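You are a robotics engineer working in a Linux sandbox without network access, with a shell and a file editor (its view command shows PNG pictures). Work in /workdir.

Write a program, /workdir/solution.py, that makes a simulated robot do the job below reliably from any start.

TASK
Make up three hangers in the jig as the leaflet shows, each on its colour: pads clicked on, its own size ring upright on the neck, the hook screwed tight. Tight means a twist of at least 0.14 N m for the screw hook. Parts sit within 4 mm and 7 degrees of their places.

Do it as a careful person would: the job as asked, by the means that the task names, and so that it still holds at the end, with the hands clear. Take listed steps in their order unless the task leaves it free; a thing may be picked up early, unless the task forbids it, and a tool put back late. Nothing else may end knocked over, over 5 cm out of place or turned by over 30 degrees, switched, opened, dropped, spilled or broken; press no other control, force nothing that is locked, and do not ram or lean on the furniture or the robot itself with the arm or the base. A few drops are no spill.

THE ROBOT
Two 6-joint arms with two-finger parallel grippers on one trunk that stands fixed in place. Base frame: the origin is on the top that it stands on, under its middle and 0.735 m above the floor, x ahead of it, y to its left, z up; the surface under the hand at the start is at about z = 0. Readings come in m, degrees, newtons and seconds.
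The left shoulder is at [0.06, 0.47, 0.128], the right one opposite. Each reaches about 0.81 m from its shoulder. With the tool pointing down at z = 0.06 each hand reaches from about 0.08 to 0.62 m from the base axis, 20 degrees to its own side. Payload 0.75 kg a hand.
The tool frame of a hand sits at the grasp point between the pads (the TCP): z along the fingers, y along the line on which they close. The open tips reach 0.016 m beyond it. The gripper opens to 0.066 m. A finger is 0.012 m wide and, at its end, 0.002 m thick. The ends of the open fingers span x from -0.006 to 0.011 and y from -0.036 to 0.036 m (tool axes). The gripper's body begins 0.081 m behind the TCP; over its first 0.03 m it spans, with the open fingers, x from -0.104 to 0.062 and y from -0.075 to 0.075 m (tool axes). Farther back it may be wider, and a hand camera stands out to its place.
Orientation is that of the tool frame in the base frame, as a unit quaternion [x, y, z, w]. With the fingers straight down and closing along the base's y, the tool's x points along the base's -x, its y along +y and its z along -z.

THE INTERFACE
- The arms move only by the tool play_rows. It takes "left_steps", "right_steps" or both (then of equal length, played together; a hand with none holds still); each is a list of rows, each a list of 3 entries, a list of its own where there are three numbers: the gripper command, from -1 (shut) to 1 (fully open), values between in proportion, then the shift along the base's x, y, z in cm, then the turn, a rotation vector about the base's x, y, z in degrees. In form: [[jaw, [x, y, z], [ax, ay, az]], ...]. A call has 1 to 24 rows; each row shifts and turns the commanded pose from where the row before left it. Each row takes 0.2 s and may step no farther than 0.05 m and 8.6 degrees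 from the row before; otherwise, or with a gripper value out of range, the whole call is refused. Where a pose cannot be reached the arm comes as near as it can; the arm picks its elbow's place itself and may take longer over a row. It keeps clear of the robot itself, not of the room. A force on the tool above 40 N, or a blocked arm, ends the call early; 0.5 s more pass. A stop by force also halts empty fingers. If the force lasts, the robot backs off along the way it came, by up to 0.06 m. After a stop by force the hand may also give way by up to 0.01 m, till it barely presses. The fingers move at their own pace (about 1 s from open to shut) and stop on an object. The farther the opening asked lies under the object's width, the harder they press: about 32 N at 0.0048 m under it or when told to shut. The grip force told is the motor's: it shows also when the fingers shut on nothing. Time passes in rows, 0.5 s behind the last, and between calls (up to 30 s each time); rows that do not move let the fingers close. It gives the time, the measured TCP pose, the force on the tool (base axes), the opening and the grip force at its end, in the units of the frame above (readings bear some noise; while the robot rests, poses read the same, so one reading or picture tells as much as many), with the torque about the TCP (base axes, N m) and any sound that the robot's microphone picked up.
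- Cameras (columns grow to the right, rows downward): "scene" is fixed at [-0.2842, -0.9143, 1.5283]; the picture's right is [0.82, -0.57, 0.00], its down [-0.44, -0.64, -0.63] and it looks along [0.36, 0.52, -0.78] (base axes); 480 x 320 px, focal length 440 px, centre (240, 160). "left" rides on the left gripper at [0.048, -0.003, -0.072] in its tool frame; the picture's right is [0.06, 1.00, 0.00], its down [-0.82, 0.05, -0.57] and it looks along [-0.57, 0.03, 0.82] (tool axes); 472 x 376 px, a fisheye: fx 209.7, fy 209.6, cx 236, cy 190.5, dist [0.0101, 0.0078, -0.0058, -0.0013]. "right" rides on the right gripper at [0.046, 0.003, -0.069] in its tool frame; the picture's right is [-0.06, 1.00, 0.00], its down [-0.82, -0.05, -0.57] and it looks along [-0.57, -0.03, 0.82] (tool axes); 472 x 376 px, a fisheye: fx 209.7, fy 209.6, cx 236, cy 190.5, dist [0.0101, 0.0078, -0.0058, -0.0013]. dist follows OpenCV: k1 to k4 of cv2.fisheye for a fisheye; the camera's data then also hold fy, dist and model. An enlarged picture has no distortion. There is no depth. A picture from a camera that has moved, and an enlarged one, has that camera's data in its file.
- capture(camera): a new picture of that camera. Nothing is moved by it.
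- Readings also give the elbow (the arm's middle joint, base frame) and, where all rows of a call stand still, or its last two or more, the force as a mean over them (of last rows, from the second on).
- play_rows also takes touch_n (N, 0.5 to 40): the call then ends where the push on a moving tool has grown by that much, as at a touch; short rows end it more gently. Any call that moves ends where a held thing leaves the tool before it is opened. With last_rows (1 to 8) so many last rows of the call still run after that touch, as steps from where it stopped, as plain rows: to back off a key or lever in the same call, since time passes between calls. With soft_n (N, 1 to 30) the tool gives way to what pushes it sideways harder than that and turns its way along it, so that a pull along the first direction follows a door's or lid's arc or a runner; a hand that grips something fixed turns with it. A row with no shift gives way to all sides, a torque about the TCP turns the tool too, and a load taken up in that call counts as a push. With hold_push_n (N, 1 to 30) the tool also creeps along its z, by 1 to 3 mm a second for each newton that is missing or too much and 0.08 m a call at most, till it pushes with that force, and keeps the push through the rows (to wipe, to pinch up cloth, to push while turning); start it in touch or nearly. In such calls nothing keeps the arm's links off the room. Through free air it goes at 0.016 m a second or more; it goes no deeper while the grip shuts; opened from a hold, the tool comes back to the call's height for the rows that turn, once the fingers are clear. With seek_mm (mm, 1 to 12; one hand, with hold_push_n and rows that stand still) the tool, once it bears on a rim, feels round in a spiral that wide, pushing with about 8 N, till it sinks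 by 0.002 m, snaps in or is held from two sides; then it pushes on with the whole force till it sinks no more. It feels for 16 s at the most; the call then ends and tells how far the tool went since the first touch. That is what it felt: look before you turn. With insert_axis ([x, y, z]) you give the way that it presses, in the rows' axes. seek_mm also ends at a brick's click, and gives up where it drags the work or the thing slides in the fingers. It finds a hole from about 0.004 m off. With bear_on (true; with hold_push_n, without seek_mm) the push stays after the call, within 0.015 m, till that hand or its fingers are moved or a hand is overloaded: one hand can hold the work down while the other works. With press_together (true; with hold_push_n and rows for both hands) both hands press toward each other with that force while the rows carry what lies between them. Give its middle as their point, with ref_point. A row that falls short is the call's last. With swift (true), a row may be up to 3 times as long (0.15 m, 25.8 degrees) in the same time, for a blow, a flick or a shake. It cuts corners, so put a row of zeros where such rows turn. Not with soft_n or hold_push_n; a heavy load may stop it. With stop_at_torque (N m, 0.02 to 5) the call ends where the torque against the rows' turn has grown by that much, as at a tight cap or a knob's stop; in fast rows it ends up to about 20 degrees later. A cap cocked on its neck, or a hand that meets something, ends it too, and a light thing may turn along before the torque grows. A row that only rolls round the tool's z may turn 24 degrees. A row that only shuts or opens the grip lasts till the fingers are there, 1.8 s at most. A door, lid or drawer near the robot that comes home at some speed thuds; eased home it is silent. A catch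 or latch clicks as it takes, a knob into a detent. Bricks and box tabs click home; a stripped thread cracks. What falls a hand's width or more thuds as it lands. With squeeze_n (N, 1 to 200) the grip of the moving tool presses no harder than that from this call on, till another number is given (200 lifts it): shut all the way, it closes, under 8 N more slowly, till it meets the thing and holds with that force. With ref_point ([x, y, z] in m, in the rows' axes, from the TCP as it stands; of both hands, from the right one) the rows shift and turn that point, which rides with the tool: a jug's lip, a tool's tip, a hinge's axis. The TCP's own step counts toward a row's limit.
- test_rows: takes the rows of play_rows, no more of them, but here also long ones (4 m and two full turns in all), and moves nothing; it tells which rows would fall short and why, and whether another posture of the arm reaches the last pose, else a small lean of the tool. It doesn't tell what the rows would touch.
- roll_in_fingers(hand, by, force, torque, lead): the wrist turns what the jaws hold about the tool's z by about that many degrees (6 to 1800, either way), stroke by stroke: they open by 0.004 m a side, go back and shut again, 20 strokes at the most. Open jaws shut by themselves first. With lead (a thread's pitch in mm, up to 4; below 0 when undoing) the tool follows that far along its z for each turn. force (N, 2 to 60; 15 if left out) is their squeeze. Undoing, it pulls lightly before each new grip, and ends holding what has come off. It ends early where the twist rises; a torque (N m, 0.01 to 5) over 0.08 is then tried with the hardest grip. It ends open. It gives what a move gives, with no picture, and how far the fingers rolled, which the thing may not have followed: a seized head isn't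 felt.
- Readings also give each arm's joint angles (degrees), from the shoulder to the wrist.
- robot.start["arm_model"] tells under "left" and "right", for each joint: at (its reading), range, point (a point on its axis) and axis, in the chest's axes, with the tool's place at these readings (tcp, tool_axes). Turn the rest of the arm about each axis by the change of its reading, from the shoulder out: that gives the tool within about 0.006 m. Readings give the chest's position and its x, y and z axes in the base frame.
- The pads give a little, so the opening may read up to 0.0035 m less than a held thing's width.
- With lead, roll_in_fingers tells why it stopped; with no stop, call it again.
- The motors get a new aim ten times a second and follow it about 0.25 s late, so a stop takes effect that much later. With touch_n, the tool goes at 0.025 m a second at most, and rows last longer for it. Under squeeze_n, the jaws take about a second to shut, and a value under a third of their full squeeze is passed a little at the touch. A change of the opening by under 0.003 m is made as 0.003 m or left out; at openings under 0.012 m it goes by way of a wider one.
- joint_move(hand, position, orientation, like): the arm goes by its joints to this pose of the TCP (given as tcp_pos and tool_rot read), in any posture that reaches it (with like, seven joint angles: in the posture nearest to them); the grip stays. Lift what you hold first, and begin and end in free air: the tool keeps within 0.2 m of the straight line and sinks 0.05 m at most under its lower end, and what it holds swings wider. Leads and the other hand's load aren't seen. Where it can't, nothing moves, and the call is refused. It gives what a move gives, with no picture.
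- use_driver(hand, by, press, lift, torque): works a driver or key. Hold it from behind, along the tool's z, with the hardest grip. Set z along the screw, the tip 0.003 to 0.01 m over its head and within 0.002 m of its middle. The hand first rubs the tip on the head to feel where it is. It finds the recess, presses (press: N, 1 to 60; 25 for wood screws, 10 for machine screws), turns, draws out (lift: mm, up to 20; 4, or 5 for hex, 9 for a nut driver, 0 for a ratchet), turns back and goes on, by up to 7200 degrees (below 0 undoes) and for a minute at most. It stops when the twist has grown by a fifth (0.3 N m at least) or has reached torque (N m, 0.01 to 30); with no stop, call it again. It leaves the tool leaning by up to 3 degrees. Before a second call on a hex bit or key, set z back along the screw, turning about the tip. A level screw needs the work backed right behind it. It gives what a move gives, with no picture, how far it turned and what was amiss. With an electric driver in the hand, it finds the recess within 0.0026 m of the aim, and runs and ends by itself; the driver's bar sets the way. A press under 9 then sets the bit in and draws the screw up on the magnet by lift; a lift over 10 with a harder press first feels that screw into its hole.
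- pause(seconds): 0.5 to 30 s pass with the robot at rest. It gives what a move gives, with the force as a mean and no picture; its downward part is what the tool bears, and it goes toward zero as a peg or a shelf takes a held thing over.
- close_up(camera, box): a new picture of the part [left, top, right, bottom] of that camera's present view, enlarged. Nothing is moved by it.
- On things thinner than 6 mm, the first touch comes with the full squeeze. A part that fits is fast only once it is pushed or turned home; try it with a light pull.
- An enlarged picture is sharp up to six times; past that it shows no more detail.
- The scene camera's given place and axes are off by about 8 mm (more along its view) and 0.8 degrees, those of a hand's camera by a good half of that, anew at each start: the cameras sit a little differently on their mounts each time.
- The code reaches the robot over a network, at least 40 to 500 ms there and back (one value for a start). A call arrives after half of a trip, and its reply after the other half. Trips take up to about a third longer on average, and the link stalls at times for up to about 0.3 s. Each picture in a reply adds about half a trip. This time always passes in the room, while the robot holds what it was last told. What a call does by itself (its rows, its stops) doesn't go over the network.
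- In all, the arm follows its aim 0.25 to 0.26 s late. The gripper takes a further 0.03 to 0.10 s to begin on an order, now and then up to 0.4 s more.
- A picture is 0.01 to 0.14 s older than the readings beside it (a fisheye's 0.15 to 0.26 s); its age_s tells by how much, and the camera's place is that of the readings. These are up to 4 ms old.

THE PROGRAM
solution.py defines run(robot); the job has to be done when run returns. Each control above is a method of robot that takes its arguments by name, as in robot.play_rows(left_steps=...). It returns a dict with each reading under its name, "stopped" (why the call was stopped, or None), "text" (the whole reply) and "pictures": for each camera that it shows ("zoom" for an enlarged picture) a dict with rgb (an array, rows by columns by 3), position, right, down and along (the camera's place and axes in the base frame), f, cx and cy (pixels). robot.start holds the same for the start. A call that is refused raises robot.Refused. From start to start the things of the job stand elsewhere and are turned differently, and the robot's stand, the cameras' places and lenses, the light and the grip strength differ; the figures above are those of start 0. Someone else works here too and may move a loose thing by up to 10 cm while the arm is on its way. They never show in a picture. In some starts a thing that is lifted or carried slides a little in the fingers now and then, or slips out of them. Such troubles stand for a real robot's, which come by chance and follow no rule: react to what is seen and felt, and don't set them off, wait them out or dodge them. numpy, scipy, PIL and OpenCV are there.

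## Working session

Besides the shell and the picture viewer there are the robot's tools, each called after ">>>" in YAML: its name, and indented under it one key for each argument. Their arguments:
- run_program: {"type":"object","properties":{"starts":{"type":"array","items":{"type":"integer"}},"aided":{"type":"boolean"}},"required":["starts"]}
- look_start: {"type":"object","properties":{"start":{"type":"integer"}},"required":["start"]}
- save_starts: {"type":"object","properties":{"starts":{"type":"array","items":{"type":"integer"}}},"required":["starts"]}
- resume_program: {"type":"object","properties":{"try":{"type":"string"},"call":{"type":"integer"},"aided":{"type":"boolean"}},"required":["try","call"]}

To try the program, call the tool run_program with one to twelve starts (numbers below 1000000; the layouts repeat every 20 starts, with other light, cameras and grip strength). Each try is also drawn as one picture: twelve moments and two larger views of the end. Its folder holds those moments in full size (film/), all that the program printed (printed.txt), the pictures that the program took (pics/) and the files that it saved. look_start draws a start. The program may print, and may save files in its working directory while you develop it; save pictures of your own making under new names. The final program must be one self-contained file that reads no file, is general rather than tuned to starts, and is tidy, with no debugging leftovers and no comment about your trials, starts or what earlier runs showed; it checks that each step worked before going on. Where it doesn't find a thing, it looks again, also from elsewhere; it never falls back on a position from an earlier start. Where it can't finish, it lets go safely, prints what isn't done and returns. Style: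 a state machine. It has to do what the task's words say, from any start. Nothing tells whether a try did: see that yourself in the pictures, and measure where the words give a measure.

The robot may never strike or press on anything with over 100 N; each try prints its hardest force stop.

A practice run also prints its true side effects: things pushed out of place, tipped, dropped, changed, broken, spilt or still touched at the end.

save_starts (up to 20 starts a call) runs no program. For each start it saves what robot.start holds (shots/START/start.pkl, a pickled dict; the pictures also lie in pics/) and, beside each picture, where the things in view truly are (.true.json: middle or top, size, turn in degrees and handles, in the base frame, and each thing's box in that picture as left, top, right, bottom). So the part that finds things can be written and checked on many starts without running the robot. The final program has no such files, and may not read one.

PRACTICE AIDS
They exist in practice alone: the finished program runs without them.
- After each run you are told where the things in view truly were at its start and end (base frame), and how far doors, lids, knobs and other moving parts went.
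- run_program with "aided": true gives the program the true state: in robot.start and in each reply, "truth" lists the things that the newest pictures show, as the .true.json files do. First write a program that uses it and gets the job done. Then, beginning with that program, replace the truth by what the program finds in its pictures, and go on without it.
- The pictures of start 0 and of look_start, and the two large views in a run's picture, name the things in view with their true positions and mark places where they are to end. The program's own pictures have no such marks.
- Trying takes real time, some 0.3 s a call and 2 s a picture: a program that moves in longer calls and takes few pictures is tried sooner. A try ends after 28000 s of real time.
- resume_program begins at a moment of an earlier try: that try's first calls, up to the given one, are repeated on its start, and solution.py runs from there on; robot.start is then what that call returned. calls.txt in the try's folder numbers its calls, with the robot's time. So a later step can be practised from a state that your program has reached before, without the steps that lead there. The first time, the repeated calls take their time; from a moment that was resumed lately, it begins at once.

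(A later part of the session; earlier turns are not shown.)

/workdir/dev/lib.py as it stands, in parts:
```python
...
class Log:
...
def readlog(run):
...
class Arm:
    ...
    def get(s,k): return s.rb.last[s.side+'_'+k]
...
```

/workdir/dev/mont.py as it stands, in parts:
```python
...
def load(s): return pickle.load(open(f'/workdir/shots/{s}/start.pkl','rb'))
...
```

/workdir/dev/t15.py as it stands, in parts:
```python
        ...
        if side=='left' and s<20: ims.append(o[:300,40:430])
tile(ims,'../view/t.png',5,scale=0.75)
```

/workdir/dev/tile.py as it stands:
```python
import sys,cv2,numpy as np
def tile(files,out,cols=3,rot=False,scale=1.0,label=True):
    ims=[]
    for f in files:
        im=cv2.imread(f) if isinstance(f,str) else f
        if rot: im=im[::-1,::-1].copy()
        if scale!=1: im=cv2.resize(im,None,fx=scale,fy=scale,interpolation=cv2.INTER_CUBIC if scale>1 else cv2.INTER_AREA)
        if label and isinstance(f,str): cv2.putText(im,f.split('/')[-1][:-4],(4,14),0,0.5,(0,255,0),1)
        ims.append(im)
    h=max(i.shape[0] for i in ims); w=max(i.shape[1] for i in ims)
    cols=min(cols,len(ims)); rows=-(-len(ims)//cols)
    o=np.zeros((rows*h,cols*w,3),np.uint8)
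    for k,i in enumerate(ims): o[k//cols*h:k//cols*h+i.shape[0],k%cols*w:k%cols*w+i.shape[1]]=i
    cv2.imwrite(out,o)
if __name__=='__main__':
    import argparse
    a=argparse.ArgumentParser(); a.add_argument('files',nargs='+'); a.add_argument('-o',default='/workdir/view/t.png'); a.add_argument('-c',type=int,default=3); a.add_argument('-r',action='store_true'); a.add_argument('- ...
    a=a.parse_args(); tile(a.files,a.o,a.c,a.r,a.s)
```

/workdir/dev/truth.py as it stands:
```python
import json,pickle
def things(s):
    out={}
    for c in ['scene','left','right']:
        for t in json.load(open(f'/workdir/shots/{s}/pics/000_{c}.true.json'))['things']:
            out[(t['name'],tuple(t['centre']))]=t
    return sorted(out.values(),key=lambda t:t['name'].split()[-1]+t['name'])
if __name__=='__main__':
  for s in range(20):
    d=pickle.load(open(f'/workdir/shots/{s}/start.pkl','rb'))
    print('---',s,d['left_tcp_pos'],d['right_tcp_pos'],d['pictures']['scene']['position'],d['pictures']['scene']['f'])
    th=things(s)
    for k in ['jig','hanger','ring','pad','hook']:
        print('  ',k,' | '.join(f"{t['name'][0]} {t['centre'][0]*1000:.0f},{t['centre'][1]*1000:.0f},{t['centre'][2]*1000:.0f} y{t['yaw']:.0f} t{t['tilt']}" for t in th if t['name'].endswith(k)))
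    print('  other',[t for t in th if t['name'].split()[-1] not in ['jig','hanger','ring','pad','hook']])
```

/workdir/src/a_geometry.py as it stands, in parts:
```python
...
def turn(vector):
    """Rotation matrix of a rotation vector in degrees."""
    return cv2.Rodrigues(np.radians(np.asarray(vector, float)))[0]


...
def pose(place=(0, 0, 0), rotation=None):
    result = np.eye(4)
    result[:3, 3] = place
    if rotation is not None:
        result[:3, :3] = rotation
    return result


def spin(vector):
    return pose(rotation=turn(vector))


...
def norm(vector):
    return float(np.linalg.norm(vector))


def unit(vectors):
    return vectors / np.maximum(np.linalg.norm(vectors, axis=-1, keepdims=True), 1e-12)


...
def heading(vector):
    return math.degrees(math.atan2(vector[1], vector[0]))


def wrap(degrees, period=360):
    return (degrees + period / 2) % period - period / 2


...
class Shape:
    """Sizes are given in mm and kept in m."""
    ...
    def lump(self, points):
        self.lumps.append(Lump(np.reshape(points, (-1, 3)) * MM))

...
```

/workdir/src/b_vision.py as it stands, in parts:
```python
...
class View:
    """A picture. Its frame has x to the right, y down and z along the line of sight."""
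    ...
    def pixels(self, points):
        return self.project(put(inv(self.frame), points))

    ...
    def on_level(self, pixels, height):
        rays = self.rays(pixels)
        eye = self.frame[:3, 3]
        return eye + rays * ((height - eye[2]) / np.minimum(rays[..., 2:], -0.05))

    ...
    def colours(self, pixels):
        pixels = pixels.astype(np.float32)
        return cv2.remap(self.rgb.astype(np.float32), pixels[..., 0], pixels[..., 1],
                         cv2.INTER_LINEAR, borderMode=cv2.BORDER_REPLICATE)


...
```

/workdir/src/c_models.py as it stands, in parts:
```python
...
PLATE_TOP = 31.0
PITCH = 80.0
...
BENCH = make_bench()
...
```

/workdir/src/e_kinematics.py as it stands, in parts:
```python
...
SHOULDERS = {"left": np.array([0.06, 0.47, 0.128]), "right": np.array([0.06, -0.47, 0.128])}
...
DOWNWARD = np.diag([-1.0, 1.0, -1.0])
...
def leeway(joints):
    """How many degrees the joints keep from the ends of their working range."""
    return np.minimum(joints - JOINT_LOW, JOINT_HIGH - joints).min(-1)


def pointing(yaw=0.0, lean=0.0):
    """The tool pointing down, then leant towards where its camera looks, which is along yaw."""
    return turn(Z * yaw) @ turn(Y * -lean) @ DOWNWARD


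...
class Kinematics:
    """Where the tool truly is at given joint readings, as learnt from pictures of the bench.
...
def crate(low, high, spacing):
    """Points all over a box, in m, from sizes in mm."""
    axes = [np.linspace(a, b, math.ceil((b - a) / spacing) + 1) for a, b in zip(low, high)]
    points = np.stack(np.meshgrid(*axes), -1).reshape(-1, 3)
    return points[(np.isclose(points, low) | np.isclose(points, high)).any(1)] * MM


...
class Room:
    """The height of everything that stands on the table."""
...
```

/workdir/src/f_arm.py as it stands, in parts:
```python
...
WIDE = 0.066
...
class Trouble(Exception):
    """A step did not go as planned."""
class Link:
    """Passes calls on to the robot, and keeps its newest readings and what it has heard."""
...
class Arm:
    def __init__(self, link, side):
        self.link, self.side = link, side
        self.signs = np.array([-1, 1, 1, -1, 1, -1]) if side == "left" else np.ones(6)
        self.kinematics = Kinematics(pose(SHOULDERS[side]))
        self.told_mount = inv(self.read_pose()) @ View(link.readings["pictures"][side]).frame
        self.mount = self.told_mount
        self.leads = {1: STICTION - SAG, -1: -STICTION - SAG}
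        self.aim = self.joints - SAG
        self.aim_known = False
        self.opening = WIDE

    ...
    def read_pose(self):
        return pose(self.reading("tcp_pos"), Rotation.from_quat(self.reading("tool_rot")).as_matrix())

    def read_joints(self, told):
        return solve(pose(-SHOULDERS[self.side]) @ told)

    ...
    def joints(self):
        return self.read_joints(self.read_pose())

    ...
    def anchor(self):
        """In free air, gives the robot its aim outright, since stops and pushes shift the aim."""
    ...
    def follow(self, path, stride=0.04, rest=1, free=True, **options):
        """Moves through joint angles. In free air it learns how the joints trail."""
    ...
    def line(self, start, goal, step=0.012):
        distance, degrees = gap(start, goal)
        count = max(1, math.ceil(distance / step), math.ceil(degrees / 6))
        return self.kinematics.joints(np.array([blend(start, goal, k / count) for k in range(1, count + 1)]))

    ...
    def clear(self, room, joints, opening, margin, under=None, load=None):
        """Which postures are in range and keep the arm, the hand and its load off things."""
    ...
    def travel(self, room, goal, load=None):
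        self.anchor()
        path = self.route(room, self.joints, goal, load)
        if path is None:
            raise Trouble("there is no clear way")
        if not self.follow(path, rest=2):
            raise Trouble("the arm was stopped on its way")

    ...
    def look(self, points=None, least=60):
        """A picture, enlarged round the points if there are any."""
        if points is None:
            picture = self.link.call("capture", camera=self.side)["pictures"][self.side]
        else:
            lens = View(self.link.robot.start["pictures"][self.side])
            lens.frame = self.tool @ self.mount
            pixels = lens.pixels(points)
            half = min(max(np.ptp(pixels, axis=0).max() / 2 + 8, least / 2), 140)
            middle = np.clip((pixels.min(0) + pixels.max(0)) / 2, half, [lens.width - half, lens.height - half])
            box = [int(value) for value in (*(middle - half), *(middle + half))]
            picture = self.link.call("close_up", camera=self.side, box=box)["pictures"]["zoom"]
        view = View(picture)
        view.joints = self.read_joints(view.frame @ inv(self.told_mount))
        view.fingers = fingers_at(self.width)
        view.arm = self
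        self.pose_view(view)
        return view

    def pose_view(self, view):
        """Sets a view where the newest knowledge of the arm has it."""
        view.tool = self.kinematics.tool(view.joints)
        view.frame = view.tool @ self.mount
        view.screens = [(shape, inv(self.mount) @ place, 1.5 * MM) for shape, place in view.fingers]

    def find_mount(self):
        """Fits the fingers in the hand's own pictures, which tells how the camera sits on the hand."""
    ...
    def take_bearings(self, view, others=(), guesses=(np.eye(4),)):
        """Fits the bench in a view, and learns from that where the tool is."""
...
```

View /workdir/view/t.png

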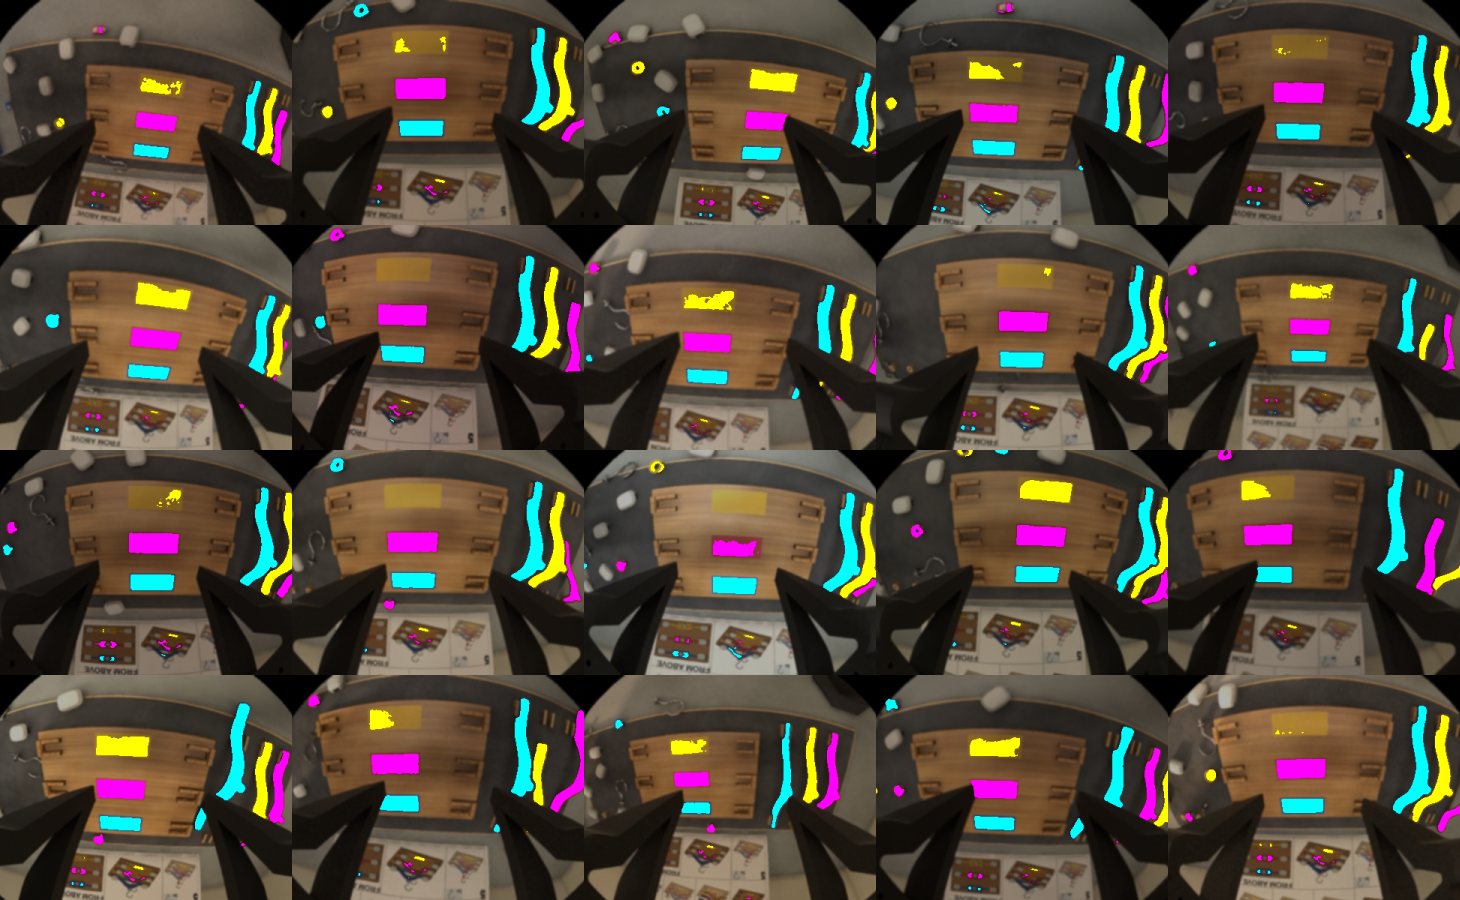

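```bash
cd /workdir && cat > src/g_setup.py <<'E'
from f_arm import *  # DEV


# ---------------------------------------------------------------------------------------------
# Finding the jig, and calibrating an arm on it
# ---------------------------------------------------------------------------------------------

def painted(rgb, colour):
    """Where a picture shows the paint of the parts of that colour."""
    r, g, b = np.moveaxis(rgb, -1, 0)
    total = r + g + b + 30
    if colour == YELLOW:
        return (g - b > 0.235 * total) & (r - g < 0.22 * total)
    if colour == RED:
        return (r - g > 0.26 * total) & (g - b < 0.1 * total)
    return b - r > 0.11 * total


def blobs(mask, least):
    """The pixels (column, row) of each patch of a mask."""
    count, labels, stats, _ = cv2.connectedComponentsWithStats(mask.astype(np.uint8))
    return [np.argwhere(labels == n)[:, ::-1] for n in range(1, count) if stats[n, cv2.CC_STAT_AREA] >= least]


def guess_jig(view):
    """Poses of the jig that go with the red and blue patches in a view, the likeliest first."""
    rgb = cv2.GaussianBlur(view.rgb.astype(np.float32), (0, 0), 1)
    patches = {}
    for colour in (RED, BLUE):
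        boxes = [cv2.minAreaRect(view.on_level(blob, PLATE_TOP * MM)[:, :2].astype(np.float32) / MM)
                 for blob in blobs(painted(rgb, colour), 120)]
        patches[colour] = [box for box in boxes if 25 < min(box[1]) < 60 and 50 < max(box[1]) < 120]
    guesses = []
    for red, blue in itertools.product(patches[RED], patches[BLUE]):
        way = np.subtract(blue[0], red[0])
        if abs(norm(way) - PITCH) < 25:
            whole = max(red, blue, key=lambda box: max(box[1]))
            yaw = heading(way) + wrap(whole[2] - heading(way), 90)
            place = pose((*np.multiply(whole[0], MM), 0), turn(Z * yaw)) @ pose(-X * PITCH * MM * (whole is blue))
            guesses.append((abs(norm(way) - PITCH), place))
    return [place for _, place in sorted(guesses, key=lambda guess: guess[0])]


def posture(arm, place, yaw=0.0, lean=0.0):
    """Joint angles for a pose in the robot's own frame; y and yaw count towards the arm's side."""
    side = np.sign(SHOULDERS[arm.side][1])
    return arm.read_joints(pose(np.multiply(place, (1, side, 1)), pointing(side * yaw, lean)))


def park(arm):
    return posture(arm, (0.27, 0.5, 0.27), 0, 0)


def calibrate_camera(arm):
    for place, yaw, lean in (((0.38, 0.40, 0.31), 10, 45), ((0.30, 0.50, 0.30), 40, 40), ((0.33, 0.3, 0.3), 0, 0)):
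        arm.anchor()
        arm.follow([posture(arm, place, yaw, lean)], rest=2)
        if arm.find_mount():
            return
    raise Trouble(f"the {arm.side} camera does not show its fingers")


def find_jig(arm):
    tilts = [spin(axis * 4 * way) for axis in (Z, X, Y) for way in (1, -1)]
    for place, yaw in (((0.31, 0.0, 0.25), 0), ((0.28, 0.1, 0.27), -20), ((0.24, -0.02, 0.27), 0),
                       ((0.33, 0.25, 0.27), -45)):
        arm.follow([posture(arm, place, yaw)], rest=2)
        arm.kinematics = Kinematics(pose(SHOULDERS[arm.side]))
        view = arm.look()
        for jig in guess_jig(view):
            arm.kinematics = Kinematics(inv(jig) @ pose(SHOULDERS[arm.side]))
            arm.pose_view(view)
            pivots = [inv(view.tool) @ tilt @ view.tool for tilt in tilts]
            if arm.take_bearings(view, guesses=[np.eye(4), *pivots]):
                return [view]
    raise Trouble("the jig is not in sight")


def calibrate_joints(arm):
    """Looks at the jig from different postures. Returns the views."""
    views = find_jig(arm)
    nods = [spin(axis * 3 * way) for axis in (Z, X, Y) for way in (1, -1)]
    for place, yaw, lean in (((0.34, 0.10, 0.22), -60, 10), ((0.36, 0.20, 0.21), -90, 30), ((0.33, -0.03, 0.22), 60, -25),
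                             ((0.24, 0.12, 0.21), 0, 25), ((0.37, 0.13, 0.21), -150, 5), ((0.38, 0.05, 0.23), -20, 15)):
        arm.follow([posture(arm, place, yaw, lean)], rest=2)
        view = arm.look()
        if arm.take_bearings(view, guesses=[np.eye(4), *nods]):
            views.append(view)
    if len(views) < 4:
        raise Trouble(f"the {arm.side} arm could not be calibrated")
    for view in views:
        arm.pose_view(view)
    return views
E
python3 - <<'E'
import sys; sys.path.insert(0,'/workdir/dev')
from vis import *
from g_setup import *
class A: side='left'; read_joints=Arm.read_joints
for place, yaw, lean in (((0.38, 0.40, 0.31), 10, 45), ((0.30, 0.50, 0.30), 40, 40), ((0.33, 0.3, 0.3), 0, 0),((0.27, 0.5, 0.27), 0, 0),((0.31, 0.0, 0.25), 0,0), ((0.28, 0.1, 0.27), -20,0), ((0.24, -0.02, 0.27), 0,0),((0.33, 0.25, 0.27), -45,0),((0.34, 0.10, 0.22), -60, 10), ((0.36, 0.20, 0.21), -90, 30), ((0.33, -0.03, 0.22), 60, -25),
                             ((0.24, 0.12, 0.21), 0, 25), ((0.37, 0.13, 0.21), -150, 5), ((0.38, 0.05, 0.23), -20, 15)):
    q=posture(A(),place,yaw,lean); print(place,q,leeway(q))
for s in range(20):
    d=pickle.load(open(f'/workdir/shots/{s}/start.pkl','rb'))
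    print(s,[[(np.round(g[:2,3],3).tolist(),round(heading(g[:3,0]))) for g in guess_jig(View(d['pictures'][side]))] for side in ('left','right')])
E
```

```text
(0.38, 0.4, 0.31) [-27.58 -29.15 112.99  29.47  61.23 -43.77] 49.234269031105995
(0.3, 0.5, 0.3) [-20.34 -39.28 118.7   34.54  80.09 -60.13] 40.91194085160784
(0.33, 0.3, 0.3) [-32.2   -6.23  83.32   0.   102.91 -32.2 ] 18.093305162911633
(0.27, 0.5, 0.27) [  8.13 -27.18 108.05   0.    99.13   8.13] 21.865464159145915
(0.31, 0.0, 0.25) [-61.99  47.63  11.23   0.   121.14 -61.99] -15.772729456960343
(0.28, 0.1, 0.27) [-59.26  15.7   61.     0.   103.3  -39.26] 17.70151179889217
(0.24, -0.02, 0.27) [-69.83  45.56  11.23   0.   123.21 -69.83] -15.772729456960343
(0.33, 0.25, 0.27) [-39.17  -1.63  83.95   0.    97.69   5.83] 23.31367855888901
(0.34, 0.1, 0.22) [-52.31  13.89  73.86  -1.34  82.33   7.75] 38.666450282724156
(0.36, 0.2, 0.21) [-29.56  -2.08 101.1  -28.04  67.71  68.2 ] 53.29420055191511
(0.33, -0.03, 0.22) [ -53.82   40.81   32.77  -22.85   95.31 -118.21] 5.765935036546935
(0.24, 0.12, 0.21) [-74.72   1.04  95.83  24.7   77.35 -78.98] 43.64799803452975
(0.37, 0.13, 0.21) [-45.54  21.43  64.08  -4.87  95.71 104.02] 25.285836929633405
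(0.38, 0.05, 0.23) [-55.99  27.3   52.01   8.75  88.47 -35.29] 25.009391938032763
0 [[([0.393, 0.093], -4)], []]
1 [[([0.37, 0.036], 3)], []]
2 [[([0.372, 0.094], -1)], []]
3 [[([0.36, -0.029], -1)], []]
4 [[([0.364, 0.092], 0)], []]
5 [[([0.361, 0.032], -4)], []]
6 [[([0.368, 0.029], -1)], []]
7 [[([0.37, -0.013], -2)], [([0.371, -0.041], 2)]]
8 [[([0.381, 0.091], 1)], [([0.374, 0.11], -1)]]
9 [[([0.342, 0.092], 1)], [([0.366, 0.09], 3)]]
10 [[([0.379, 0.085], 3)], [([0.322, 0.074], 7)]]
11 [[([0.361, 0.081], 1)], [([0.378, 0.091], -2)]]
12 [[([0.383, 0.092], 0)], []]
13 [[([0.367, 0.081], 1)], [([0.364, 0.104], 2)]]
14 [[([0.365, -0.019], 0)], [([0.413, 0.247], -105), ([0.327, -0.031], 6)]]
15 [[([0.361, -0.019], -2)], [([0.358, -0.011], 1)]]
16 [[([0.371, -0.009], 0)], []]
17 [[([0.382, 0.109], 2)], [([0.358, 0.103], 3)]]
18 [[([0.362, -0.021], -1)], [([0.364, -0.034], 2), ([0.245, 0.262], -74)]]
19 [[([0.366, 0.101], 3)], [([0.386, 0.045], 0)]]
```

```bash
cd /workdir && python3 - <<'E'
s=open('src/g_setup.py').read()
s=s.replace("""((0.31, 0.0, 0.25), 0), ((0.28, 0.1, 0.27), -20), ((0.24, -0.02, 0.27), 0),
                       ((0.33, 0.25, 0.27), -45))""","""((0.29, 0.09, 0.25), -10), ((0.24, 0.03, 0.25), -30), ((0.33, 0.25, 0.27), -45),
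                       ((0.2, 0.15, 0.3), 0))""").replace("((0.33, -0.03, 0.22), 60, -25)","((0.3, 0.02, 0.21), 45, -20)")
open('src/g_setup.py','w').write(s)
s=open('src/f_arm.py').read()
s=s.replace("""        self.told_mount = inv(self.read_pose()) @ View(link.readings["pictures"][side]).frame
""","""        self.lens = View(link.readings["pictures"][side])
        self.told_mount = inv(self.read_pose()) @ self.lens.frame
""").replace("""            lens = View(self.link.robot.start["pictures"][self.side])
            lens.frame = self.tool @ self.mount
""","""            lens = self.lens
            lens.frame = self.tool @ self.mount
""").replace("        view.arm = self\n","")
open('src/f_arm.py','w').write(s)
E
cat > dev/boot.py <<'E'
import sys,pickle,os,time; sys.path[:0]=['/workdir/dev','/workdir/src']
from g_setup import *
from lib import Log
np.set_printoptions(suppress=True,linewidth=200,precision=2)
def boot(robot):
    rb=Log(robot); link=Link(rb); arms={s:Arm(link,s) for s in ('left','right')}
    for a in arms.values(): calibrate_camera(a)
    for a in arms.values():
        a.views=calibrate_joints(a); a.follow([park(a)])
    return rb,link,arms
def save(name,link,*state):
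    rb=link.robot; link.robot=None
    pickle.dump((link,*state),open(name+'.ck','wb')); link.robot=rb; print('checkpoint',name,'call',rb.n)
def load(robot,path):
    st=pickle.load(open(path,'rb')); st[0].robot=Log(robot); return (st[0].robot,*st)
def truth(link):
    """things in the jig's frame, gathered over all replies"""
    return link.readings.get('truth')
E
cat > solution.py <<'E'
import sys; sys.path.insert(0,'/workdir/dev')
from boot import *
def run(robot):
    rb,link,arms=boot(robot); save('cal',link,arms)
    from truth import things
    st=int(os.getcwd().split('start')[-1])%20; th=things(st); jig=[t for t in th if 'jig' in t['name']][0]
    items=[(BENCH,np.eye(4))]; obj=[]
    for t in th:
        if t is jig: continue
        c=np.array(t['centre'])-[*jig['centre'][:2],0]; s=Shape(9)
        if 'hanger' in t['name']: s.box((-140,-11,0),(140,11,100),ANY)
        else: s.box((-25,-25,0),(25,25,t['foot_top_z'][1]*1e3),ANY)
        items.append((s,pose((*c[:2],0),turn(Z*t['yaw'])))); obj.append((t,c))
    s=Shape(9); s.lump([(x,y,z) for y in (-290,290) for x,z in ((185,0),(340,290),(400,0))]); items.append((s,np.eye(4)))
    room=Room(items); rng=np.random.default_rng(st); out=[]
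    def around(arm,name,t,c,size,n,back):
        opts=[pose(c,turn(Z*az)@turn(Y*lean)@turn(Z*ro)@DOWNWARD)@pose((0,0,-back)) for az in range(0,360,30) for lean in (0,25,45,60) for ro in range(-180,180,45)]
        q=arm.kinematics.joints(np.array(opts)); ok=np.flatnonzero(leeway(q)>4); ok=ok[arm.clear(room,q[ok],WIDE,0.008)]
        dirs=unit(np.array([(o@arm.mount)[:3,3]-c for o in opts])); chosen=[]
        for k in range(n):
            if not len(ok): break
            score=-dirs[ok,2]*.3-np.abs(q[ok,5]-arm.joints[5])/900+(np.min([np.linalg.norm(dirs[ok]-dirs[j],axis=1) for j in chosen],0) if chosen else 2*dirs[ok,2])
            j=ok[np.argmax(score)]; chosen.append(j)
            try: arm.travel(room,q[j])
            except Trouble as e: print(e); continue
            v=arm.look(); found=arm.take_bearings(v)
            z=arm.look(c+size*crate((-1,-1,-1),(1,1,1),2)*1e3*0.6)
            out.append(dict(name=name,t=t,c=c,side=arm.side,whole=v,zoom=z,found=found))
    L,R=arms['left'],arms['right']
    seen={}
    for t,c in obj:
        k=t['name'].split()[-1]
        if k=='hanger': continue
        key=(k,t['tilt']>5 and k!='hook')
        seen[key]=seen.get(key,0)+1
        if seen[key]<=(2 if k=='hook' else 1) and c[1]<0: around(R,k,t,c,{'pad':.03,'ring':.02,'hook':.055}[k],5,0.05)
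    R.travel(room,park(R))
    t,c=min([o for o in obj if 'hanger' in o[0]['name']],key=lambda o:o[1][1]); d=turn(Z*t['yaw'])@X
    around(L,'neck',t,c+Z*0.03,0.03,5,0.05); around(L,'end',t,c-Z*0.028-d*0.115,0.035,4,0.06); around(L,'hanger',t,c,0.13,5,0.13)
    for o in out:
        for v in (o['whole'],o['zoom']): arms[o['side']].pose_view(v)
    pickle.dump((out,arms['left'].kinematics,arms['right'].kinematics),open('parts.pkl','wb'))
    print(len(out),sum(o['found'] for o in out),[a.leads for a in arms.values()])
E
```

```text
(no output)
```

>>> run_program:
  starts: [0,3,7,15]

```text
start 0: the program ran to its end; ended at 332 s after 196 calls; force stops 0; side effects: none; picture: runs/010_start0/film.png
truly, at the start (base frame, m): yellow hanger middle [0.37, 0.367, 0.055], turned 0.0 degrees; yellow size ring middle [0.404, -0.148, 0.019], turned -45.0 degrees; red hanger middle [0.417, 0.445, 0.055], turned 3.0 degrees; red size ring middle [0.187, -0.049, 0.013], turned -85.0 degrees; blue hanger middle [0.37, 0.305, 0.055], turned 0.0 degrees; blue size ring middle [0.363, -0.339, 0.014], turned -43.0 degrees; screw hook middle [0.514, -0.002, 0.017], turned 138.0 degrees; shoulder pad middle [0.429, -0.205, 0.022], turned 100.0 degrees; shoulder pad middle [0.547, -0.182, 0.017], turned 72.0 degrees; screw hook middle [0.54, -0.325, 0.007], turned -13.0 degrees; shoulder pad middle [0.308, -0.177, 0.022], turned -169.0 degrees; shoulder pad middle [0.224, -0.117, 0.022], turned -175.0 degrees; screw hook middle [0.469, -0.295, 0.018], turned -110.0 degrees; shoulder pad middle [0.245, -0.299, 0.022], turned 39.0 degrees; shoulder pad middle [0.196, 0.014, 0.019], turned 172.0 degrees; hanger jig middle [0.37, 0.09, 0.027], turned -90.0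 degrees
truly, at the end (base frame, m): yellow hanger middle [0.37, 0.367, 0.055], turned 0.0 degrees; yellow size ring middle [0.404, -0.148, 0.019], turned -45.0 degrees; red hanger middle [0.417, 0.445, 0.055], turned 3.0 degrees; red size ring middle [0.187, -0.049, 0.013], turned -85.0 degrees; blue hanger middle [0.37, 0.305, 0.055], turned 0.0 degrees; blue size ring middle [0.363, -0.339, 0.014], turned -43.0 degrees; screw hook middle [0.514, -0.002, 0.017], turned 138.0 degrees; shoulder pad middle [0.429, -0.205, 0.022], turned 100.0 degrees; shoulder pad middle [0.547, -0.182, 0.017], turned 72.0 degrees; screw hook middle [0.544, -0.328, 0.007], turned -3.0 degrees; shoulder pad middle [0.308, -0.177, 0.022], turned -169.0 degrees; shoulder pad middle [0.224, -0.117, 0.022], turned -175.0 degrees; screw hook middle [0.469, -0.295, 0.018], turned -110.0 degrees; shoulder pad middle [0.245, -0.299, 0.022], turned 39.0 degrees; shoulder pad middle [0.196, 0.014, 0.019], turned 172.0 degrees; yellow rain smock middle [0.401, -0.585, 0.034], its own corners (two of the hem, then the upper outer ends) [[0.368, -0.594, 0.006], [0.353, -0.61, 0.007], [0.397, -0.695, 0.005], [0.321, -0.494, 0.005]], the middle of its top edge [0.539, -0.62, 0.005], 25% lying open
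checkpoint cal call 54
there is no clear way
the arm was stopped on its way
42 38 [{1: array([ 0.18, -0.1 , -0.14,  0.18,  0.42,  0.02]), -1: array([-0.29, -0.99, -0.82, -0.01,  0.05, -0.28])}, {1: array([ 0.09, -0.57, -0.31,  0.19,  0.34,  0.22]), -1: array([-0.16, -0.93, -0.88,  0.08,  0.01, -0.07])}]

start 3: the program ran to its end; ended at 309 s after 179 calls; force stops 0; side effects: none; picture: runs/010_start3/film.png
truly, at the start (base frame, m): yellow hanger middle [0.37, 0.267, 0.055], turned 0.0 degrees; yellow size ring middle [0.353, -0.244, 0.019], turned 82.0 degrees; red hanger middle [0.355, 0.404, 0.051], turned -166.0 degrees; red size ring middle [0.187, -0.002, 0.013], turned -81.0 degrees; blue hanger middle [0.37, 0.205, 0.055], turned 0.0 degrees; blue size ring middle [0.446, -0.209, 0.019], turned -54.0 degrees; screw hook middle [0.233, -0.113, 0.018], turned -25.0 degrees; shoulder pad middle [0.206, -0.217, 0.022], turned 70.0 degrees; shoulder pad middle [0.545, -0.427, 0.017], turned -85.0 degrees; screw hook middle [0.456, -0.33, 0.018], turned -65.0 degrees; shoulder pad middle [0.251, -0.352, 0.022], turned -60.0 degrees; shoulder pad middle [0.396, -0.308, 0.022], turned 21.0 degrees; screw hook middle [0.516, -0.356, 0.018], turned 20.0 degrees; shoulder pad middle [0.252, -0.427, 0.022], turned -145.0 degrees; shoulder pad middle [0.391, -0.397, 0.022], turned 70.0 degrees; hanger jig middle [0.37, -0.01, 0.027], turned -90.0 degrees
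truly, at the end (base frame, m): yellow hanger middle [0.37, 0.267, 0.055], turned 0.0 degrees; yellow size ring middle [0.353, -0.244, 0.019], turned 82.0 degrees; red hanger middle [0.355, 0.404, 0.051], turned -166.0 degrees; red size ring middle [0.187, -0.002, 0.013], turned -81.0 degrees; blue hanger middle [0.37, 0.205, 0.055], turned 0.0 degrees; blue size ring middle [0.446, -0.209, 0.019], turned -54.0 degrees; screw hook middle [0.233, -0.113, 0.018], turned -25.0 degrees; shoulder pad middle [0.206, -0.217, 0.022], turned 70.0 degrees; shoulder pad middle [0.545, -0.427, 0.017], turned -85.0 degrees; screw hook middle [0.456, -0.33, 0.018], turned -65.0 degrees; shoulder pad middle [0.251, -0.352, 0.022], turned -60.0 degrees; shoulder pad middle [0.326, -0.328, 0.022], turned 26.0 degrees; screw hook middle [0.516, -0.356, 0.018], turned 20.0 degrees; shoulder pad middle [0.252, -0.427, 0.022], turned -145.0 degrees; shoulder pad middle [0.391, -0.397, 0.022], turned 70.0 degrees; hanger jig middle [0.37, -0.01, 0.027], turned -90.0 degrees
checkpoint cal call 52
39 36 [{1: array([ 0.08, -0.34, -0.03,  0.24,  0.19,  0.23]), -1: array([-0.15, -1.22, -0.73, -0.03,  0.09, -0.2 ])}, {1: array([-0.01, -0.28, -0.07,  0.41,  0.41, -0.01]), -1: array([-0.32, -1.  , -0.89,  0.03, -0.2 , -0.33])}]

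start 7: the program ran to its end; ended at 311 s after 176 calls; force stops 0; side effects: none; picture: runs/010_start7/film.png
truly, at the start (base frame, m): yellow hanger middle [0.37, 0.267, 0.055], turned 0.0 degrees; yellow size ring middle [0.401, -0.389, 0.019], turned -132.0 degrees; red hanger middle [0.382, 0.401, 0.051], turned 166.0 degrees; red size ring middle [0.206, -0.256, 0.019], turned 67.0 degrees; blue hanger middle [0.37, 0.205, 0.055], turned 0.0 degrees; blue size ring middle [0.427, -0.339, 0.019], turned -108.0 degrees; screw hook middle [0.549, -0.367, 0.012], turned -68.0 degrees; shoulder pad middle [0.212, -0.331, 0.022], turned -5.0 degrees; shoulder pad middle [0.269, -0.292, 0.022], turned -89.0 degrees; screw hook middle [0.314, -0.205, 0.018], turned 131.0 degrees; shoulder pad middle [0.216, -0.143, 0.022], turned -22.0 degrees; shoulder pad middle [0.536, -0.439, 0.017], turned 117.0 degrees; screw hook middle [0.454, -0.191, 0.018], turned -88.0 degrees; shoulder pad middle [0.24, -0.44, 0.017], turned -152.0 degrees; shoulder pad middle [0.414, -0.252, 0.022], turned 159.0 degrees; hanger jig middle [0.37, -0.01, 0.027], turned -90.0 degrees
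truly, at the end (base frame, m): yellow hanger middle [0.37, 0.267, 0.055], turned 0.0 degrees; yellow size ring middle [0.401, -0.389, 0.019], turned -132.0 degrees; red hanger middle [0.382, 0.401, 0.051], turned 166.0 degrees; red size ring middle [0.206, -0.256, 0.019], turned 67.0 degrees; blue hanger middle [0.37, 0.205, 0.055], turned 0.0 degrees; blue size ring middle [0.427, -0.339, 0.019], turned -108.0 degrees; screw hook middle [0.549, -0.367, 0.012], turned -68.0 degrees; shoulder pad middle [0.212, -0.331, 0.022], turned -5.0 degrees; shoulder pad middle [0.269, -0.292, 0.022], turned -89.0 degrees; screw hook middle [0.314, -0.205, 0.018], turned 131.0 degrees; shoulder pad middle [0.216, -0.143, 0.022], turned -22.0 degrees; shoulder pad middle [0.536, -0.439, 0.017], turned 117.0 degrees; screw hook middle [0.454, -0.191, 0.018], turned -88.0 degrees; shoulder pad middle [0.24, -0.44, 0.017], turned -152.0 degrees; shoulder pad middle [0.414, -0.252, 0.022], turned 159.0 degrees; hanger jig middle [0.37, -0.01, 0.027], turned -90.0 degrees
checkpoint cal call 52
the arm was stopped on its way
the arm was stopped on its way
the arm was stopped on its way
36 33 [{1: array([ 0.03, -0.34, -0.09,  0.09,  0.13,  0.37]), -1: array([ 0.07, -1.37, -0.51, -0.04, -0.24, -0.28])}, {1: array([ 0.15, -0.37,  0.08,  0.2 ,  0.36,  0.21]), -1: array([-0.06, -0.82, -1.2 , -0.23, -0.16, -0.19])}]

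start 15: the program ran to its end; ended at 291 s after 188 calls; force stops 2, the hardest at 49 N; side effects: none; picture: runs/010_start15/film.png
truly, at the start (base frame, m): yellow hanger middle [0.37, 0.267, 0.055], turned 0.0 degrees; yellow size ring middle [0.544, -0.257, 0.014], turned -134.0 degrees; red hanger middle [0.37, 0.329, 0.055], turned 0.0 degrees; red size ring middle [0.511, -0.064, 0.019], turned -35.0 degrees; blue hanger middle [0.316, 0.175, 0.055], turned -6.0 degrees; blue size ring middle [0.355, -0.457, 0.008], turned -109.0 degrees; screw hook middle [0.254, -0.324, 0.018], turned -75.0 degrees; shoulder pad middle [0.255, -0.22, 0.022], turned -90.0 degrees; shoulder pad middle [0.211, -0.104, 0.022], turned 104.0 degrees; screw hook middle [0.485, -0.293, 0.056], turned -55.0 degrees; shoulder pad middle [0.195, -0.282, 0.017], turned -123.0 degrees; shoulder pad middle [0.45, -0.374, 0.022], turned 89.0 degrees; screw hook middle [0.322, -0.21, 0.018], turned 146.0 degrees; shoulder pad middle [0.25, -0.417, 0.022], turned 76.0 degrees; shoulder pad middle [0.365, -0.366, 0.022], turned -15.0 degrees; hanger jig middle [0.37, -0.01, 0.027], turned -90.0 degrees
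truly, at the end (base frame, m): yellow hanger middle [0.37, 0.267, 0.055], turned 0.0 degrees; yellow size ring middle [0.544, -0.257, 0.014], turned -134.0 degrees; red hanger middle [0.37, 0.329, 0.055], turned 0.0 degrees; blue hanger middle [0.316, 0.175, 0.055], turned -6.0 degrees; blue size ring middle [0.355, -0.457, 0.008], turned -109.0 degrees; screw hook middle [0.254, -0.324, 0.018], turned -75.0 degrees; shoulder pad middle [0.255, -0.22, 0.022], turned -90.0 degrees; shoulder pad middle [0.211, -0.104, 0.022], turned 104.0 degrees; screw hook middle [0.485, -0.293, 0.056], turned -55.0 degrees; shoulder pad middle [0.195, -0.282, 0.017], turned -123.0 degrees; shoulder pad middle [0.45, -0.374, 0.022], turned 89.0 degrees; screw hook middle [0.322, -0.21, 0.018], turned 146.0 degrees; shoulder pad middle [0.25, -0.417, 0.022], turned 76.0 degrees; shoulder pad middle [0.365, -0.366, 0.022], turned -15.0 degrees; yellow rain smock middle [0.4, -0.685, 0.034], its own corners (two of the hem, then the upper outer ends) [[0.367, -0.694, 0.006], [0.351, -0.71, 0.007], [0.396, -0.795, 0.005], [0.32, -0.594, 0.005]], the middle of its top edge [0.538, -0.72, 0.005], 25% lying open; smock tub middle [0.399, -0.7, 0.035], turned -90.0 degrees
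checkpoint cal call 52
the arm was stopped on its way
the arm was stopped on its way
the arm was stopped on its way
the arm was stopped on its way
the arm was stopped on its way
the arm was stopped on its way
38 33 [{1: array([ 0.08, -0.2 , -0.26,  0.12,  0.58, -0.04]), -1: array([-0.13, -0.98, -0.92, -0.18, -0.15, -0.12])}, {1: array([ 0.05, -0.42,  0.17,  0.17,  0.04,  0.04]), -1: array([-0.24, -1.2 , -0.83, -0.3 , -0.02, -0.08])}]
```

```bash
cd /workdir; cat > dev/stops.py <<'E'
from vis import *
import sys
for st in sys.argv[2:]:
    l=readlog((int(sys.argv[1]),int(st)))
    for i,(name,kw,r,tag,t) in enumerate(l):
        if i==0 or 'text' not in r: continue
        extra=[x for x in r['text'].splitlines() if not x.startswith(('left_','right_','chest','time:','left joints','right joints','stops so far','picture','truth'))]
        if 'time' in r and (r['stopped'] or extra):
            s='left' if 'left_steps' in kw or kw.get('hand')=='left' else 'right'
            print(st,i,name,r['time'],s,len(kw.get(s+'_steps',[])),r[s+'_tcp_pos'],joints(s,r),r[s+'_ft_force'],[e[:230] for e in extra])
E
python3 dev/stops.py 10 0 3 7 15
```

```text
0 189 play_rows 322.1 left 24 [0.2548, 0.3404, 0.2458] [ -81.3  -57.2  153.7   73.4   64.6 -120.6] [-1.3, 2.6, -1.1] ['the left upper arm leant on something, up to 59 N', 'hardest press of base, trunk or arm so far: 59 N', 'stopped in row 8 (left hand): the arm was blocked (upper arm on something outside); the commanded pose is now the measured one']
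0 190 joint_move 323.0 left 0 [0.2546, 0.3399, 0.2457] [ -81.4  -57.2  153.7   73.3   64.5 -120.6] [-0.8, -3.9, -1.2] ['the left upper arm leant on something, up to 11 N', 'hardest press of base, trunk or arm so far: 59 N']
0 191 play_rows 325.9 left 11 [0.3166, 0.1985, 0.1271] [ -69.    26.9   92.7   47.   102.9 -132. ] [-1.8, 4.1, 0.5] ['the left upper arm leant on something, up to 16 N', 'hardest press of base, trunk or arm so far: 59 N']
0 194 play_rows 331.5 left 21 [0.413, 0.3838, 0.1416] [   3.3   18.2   92.5  -32.6   97.6 -137.8] [-3.6, -0.1, 0.9] ['hardest press of base, trunk or arm so far: 59 N']
7 85 play_rows 145.8 right 22 [0.2036, -0.3396, 0.0902] [  55.   -49.1  160.8  -19.5   39.8 -146.6] [-1.5, 0.1, 2.0] ["right hand out of reach, approached as far as the arm can: row 20 (row 20: the arm would meet the robot's body; short by 0.021 m and 6.0 degrees)"]
7 93 play_rows 159.7 right 14 [0.2088, -0.3612, 0.058] [  -5.7  -11.9  151.4   42.    67.2 -140.9] [4.6, -0.7, -2.1] ["right hand out of reach, approached as far as the arm can: row 11 (row 11: the arm would meet the robot's body; short by 0.003 m and 6.0 degrees)"]
7 95 play_rows 163.6 right 24 [0.1645, -0.3667, 0.1063] [  19.9  -48.5  153.4   19.5   67.6 -144.3] [0.4, -1.8, 2.5] ["right hand out of reach, approached as far as the arm can: row 11 (row 11: the arm would meet the robot's body; short by 0.007 m and 4.0 degrees)"]
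15 122 play_rows 195.5 right 19 [0.393, -0.5028, 0.0694] [ -24.    31.6   94.5   32.8  102.9 -146.6] [3.7, -1.4, 3.1] ['stopped in row 19 (right hand): the force on the tool passed its limit at 49 N (the readings are from after the stop); the commanded pose is now the measured one']
15 124 play_rows 199.2 right 12 [0.3519, -0.4977, 0.0619] [ -42.1   10.4  139.1   67.6   71.3 -163.5] [-0.7, -0.2, 1.9] ['stopped in row 12 (right hand): the force on the tool passed its limit at 45 N (the readings are from after the stop); the commanded pose is now the measured one']
15 169 play_rows 263.2 left 24 [0.1777, 0.204, 0.1735] [-77.8 -33.1 139.1  26.2  41.8 110.7] [-0.2, -0.8, -1.5] ['the left upper arm leant on something, up to 103 N', 'hardest press of base, trunk or arm so far: 99 N', 'stopped in row 5 (left hand): the arm was blocked (upper arm on something outside); the commanded pose is now the measured one']
15 170 joint_move 264.1 left 0 [0.1765, 0.2038, 0.1732] [-77.9 -33.1 139.   25.8  41.8 111.1] [0.4, -2.2, -2.8] ['the left upper arm leant on something, up to 20 N', 'hardest press of base, trunk or arm so far: 99 N']
15 171 play_rows 265.2 left 24 [0.1789, 0.205, 0.1736] [-77.9 -33.1 139.   26.9  42.2 110. ] [0.5, -1.8, -0.5] ['the left upper arm leant on something, up to 48 N', 'hardest press of base, trunk or arm so far: 99 N', 'stopped in row 2 (left hand): the arm was blocked (upper arm on something outside); the commanded pose is now the measured one']
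15 172 joint_move 266.0 left 0 [0.1784, 0.2051, 0.1734] [-77.9 -33.1 139.   26.6  42.2 110.1] [0.8, -1.5, -1.8] ['the left upper arm leant on something, up to 20 N', 'hardest press of base, trunk or arm so far: 99 N']
15 173 play_rows 267.0 left 13 [0.1804, 0.2056, 0.1744] [-77.9 -33.1 139.   27.6  42.3 109.2] [1.8, -3.5, -1.5] ['the left upper arm leant on something, up to 47 N', 'hardest press of base, trunk or arm so far: 99 N', 'stopped in row 2 (left hand): the arm was blocked (upper arm on something outside); the commanded pose is now the measured one']
15 174 joint_move 267.8 left 0 [0.1801, 0.2056, 0.1742] [-77.9 -33.1 139.   27.4  42.3 109.2] [0.2, -1.4, -1.0] ['the left upper arm leant on something, up to 24 N', 'hardest press of base, trunk or arm so far: 99 N']
15 175 play_rows 269.6 left 6 [0.2558, 0.175, 0.1718] [-68.   -6.9 111.8  22.8  66.4 105.4] [-2.0, 4.5, -2.9] ['hardest press of base, trunk or arm so far: 99 N']
15 178 play_rows 273.3 left 14 [0.3952, 0.2223, 0.1533] [-20.3  28.2  75.8 -36.9 104.2 130.9] [-5.9, 1.5, -0.2] ['hardest press of base, trunk or arm so far: 99 N']
15 181 play_rows 278.8 left 23 [0.2138, 0.1231, 0.1142] [-88.5  24.1  96.7  46.7  94.5 140.9] [-0.5, -0.9, 3.1] ['hardest press of base, trunk or arm so far: 99 N']
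15 184 play_rows 284.6 left 24 [0.2782, 0.2505, 0.1858] [-22.9 -19.1 126.4 -40.6  64.4 110. ] [4.1, -2.0, 1.3] ['hardest press of base, trunk or arm so far: 99 N']
15 185 play_rows 286.6 left 7 [0.3184, 0.2668, 0.1517] [-13.  -12.1 131.1 -54.3  59.7 105.6] [-0.3, 1.0, 2.9] ['hardest press of base, trunk or arm so far: 99 N']
15 188 play_rows 291.1 left 24 [0.2333, 0.3239, 0.1485] [-44.3 -39.9 142.6   5.9  53.7 125.7] [-0.4, -0.2, -0.9] ['the left upper arm leant on something, up to 36 N', 'hardest press of base, trunk or arm so far: 99 N', 'stopped in row 18 (left hand): the arm was blocked (upper arm on something outside); the commanded pose is now the measured one']
```

```bash
cd /workdir/dev; cat > t16.py <<'E'
from vis import *
from truth import things
ims=[]; S={}
for s in range(20):
    d=pickle.load(open(f'/workdir/shots/{s}/start.pkl','rb')); v=View(d['pictures']['scene'])
    jig=[t for t in things(s) if 'jig' in t['name']][0]; J=pose((*jig['centre'][:2],0)); v.frame=inv(J)@v.frame
    best=None
    for g in [(0,0,0),(1,0,0),(-1,0,0),(0,1,0),(0,-1,0)]:
        fr=v.frame.copy(); T=fr@spin(g); v.frame=T
        f=Fit([v],[(BENCH,inv(T))],T,np.array([.008,.008,.015,.8,.8,.8]),[8,4,2],pitch=2); v.frame=fr
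        if best is None or f.share>best[0]: best=(f.share,inv(f.motion)@T)
    v.frame=best[1]; S[s]=v
    u,w=np.meshgrid(np.arange(900,-1000,-4),np.arange(550,-600,-4)); P=np.stack([w,u,0*u],-1)*MM
    im=np.clip(v.colours(v.pixels(P))[...,::-1]*1.3,0,255).astype(np.uint8).copy()
    for y in (640,-540): cv2.line(im,((900-y)//4,0),((900-y)//4,300),(0,255,0))
    cv2.line(im,(0,(550-190)//4),(500,(550-190)//4),(0,0,255))
    cv2.putText(im,f'{s} {best[0]:.2f} {jig["centre"][1]}',(4,14),0,.5,(0,255,255)); ims.append(im)
pickle.dump(S,open('scenes.pkl','wb'))
tile(ims,'../view/t.png',4,scale=0.85)
E
python3 t16.py
```

```text
(no output)
```

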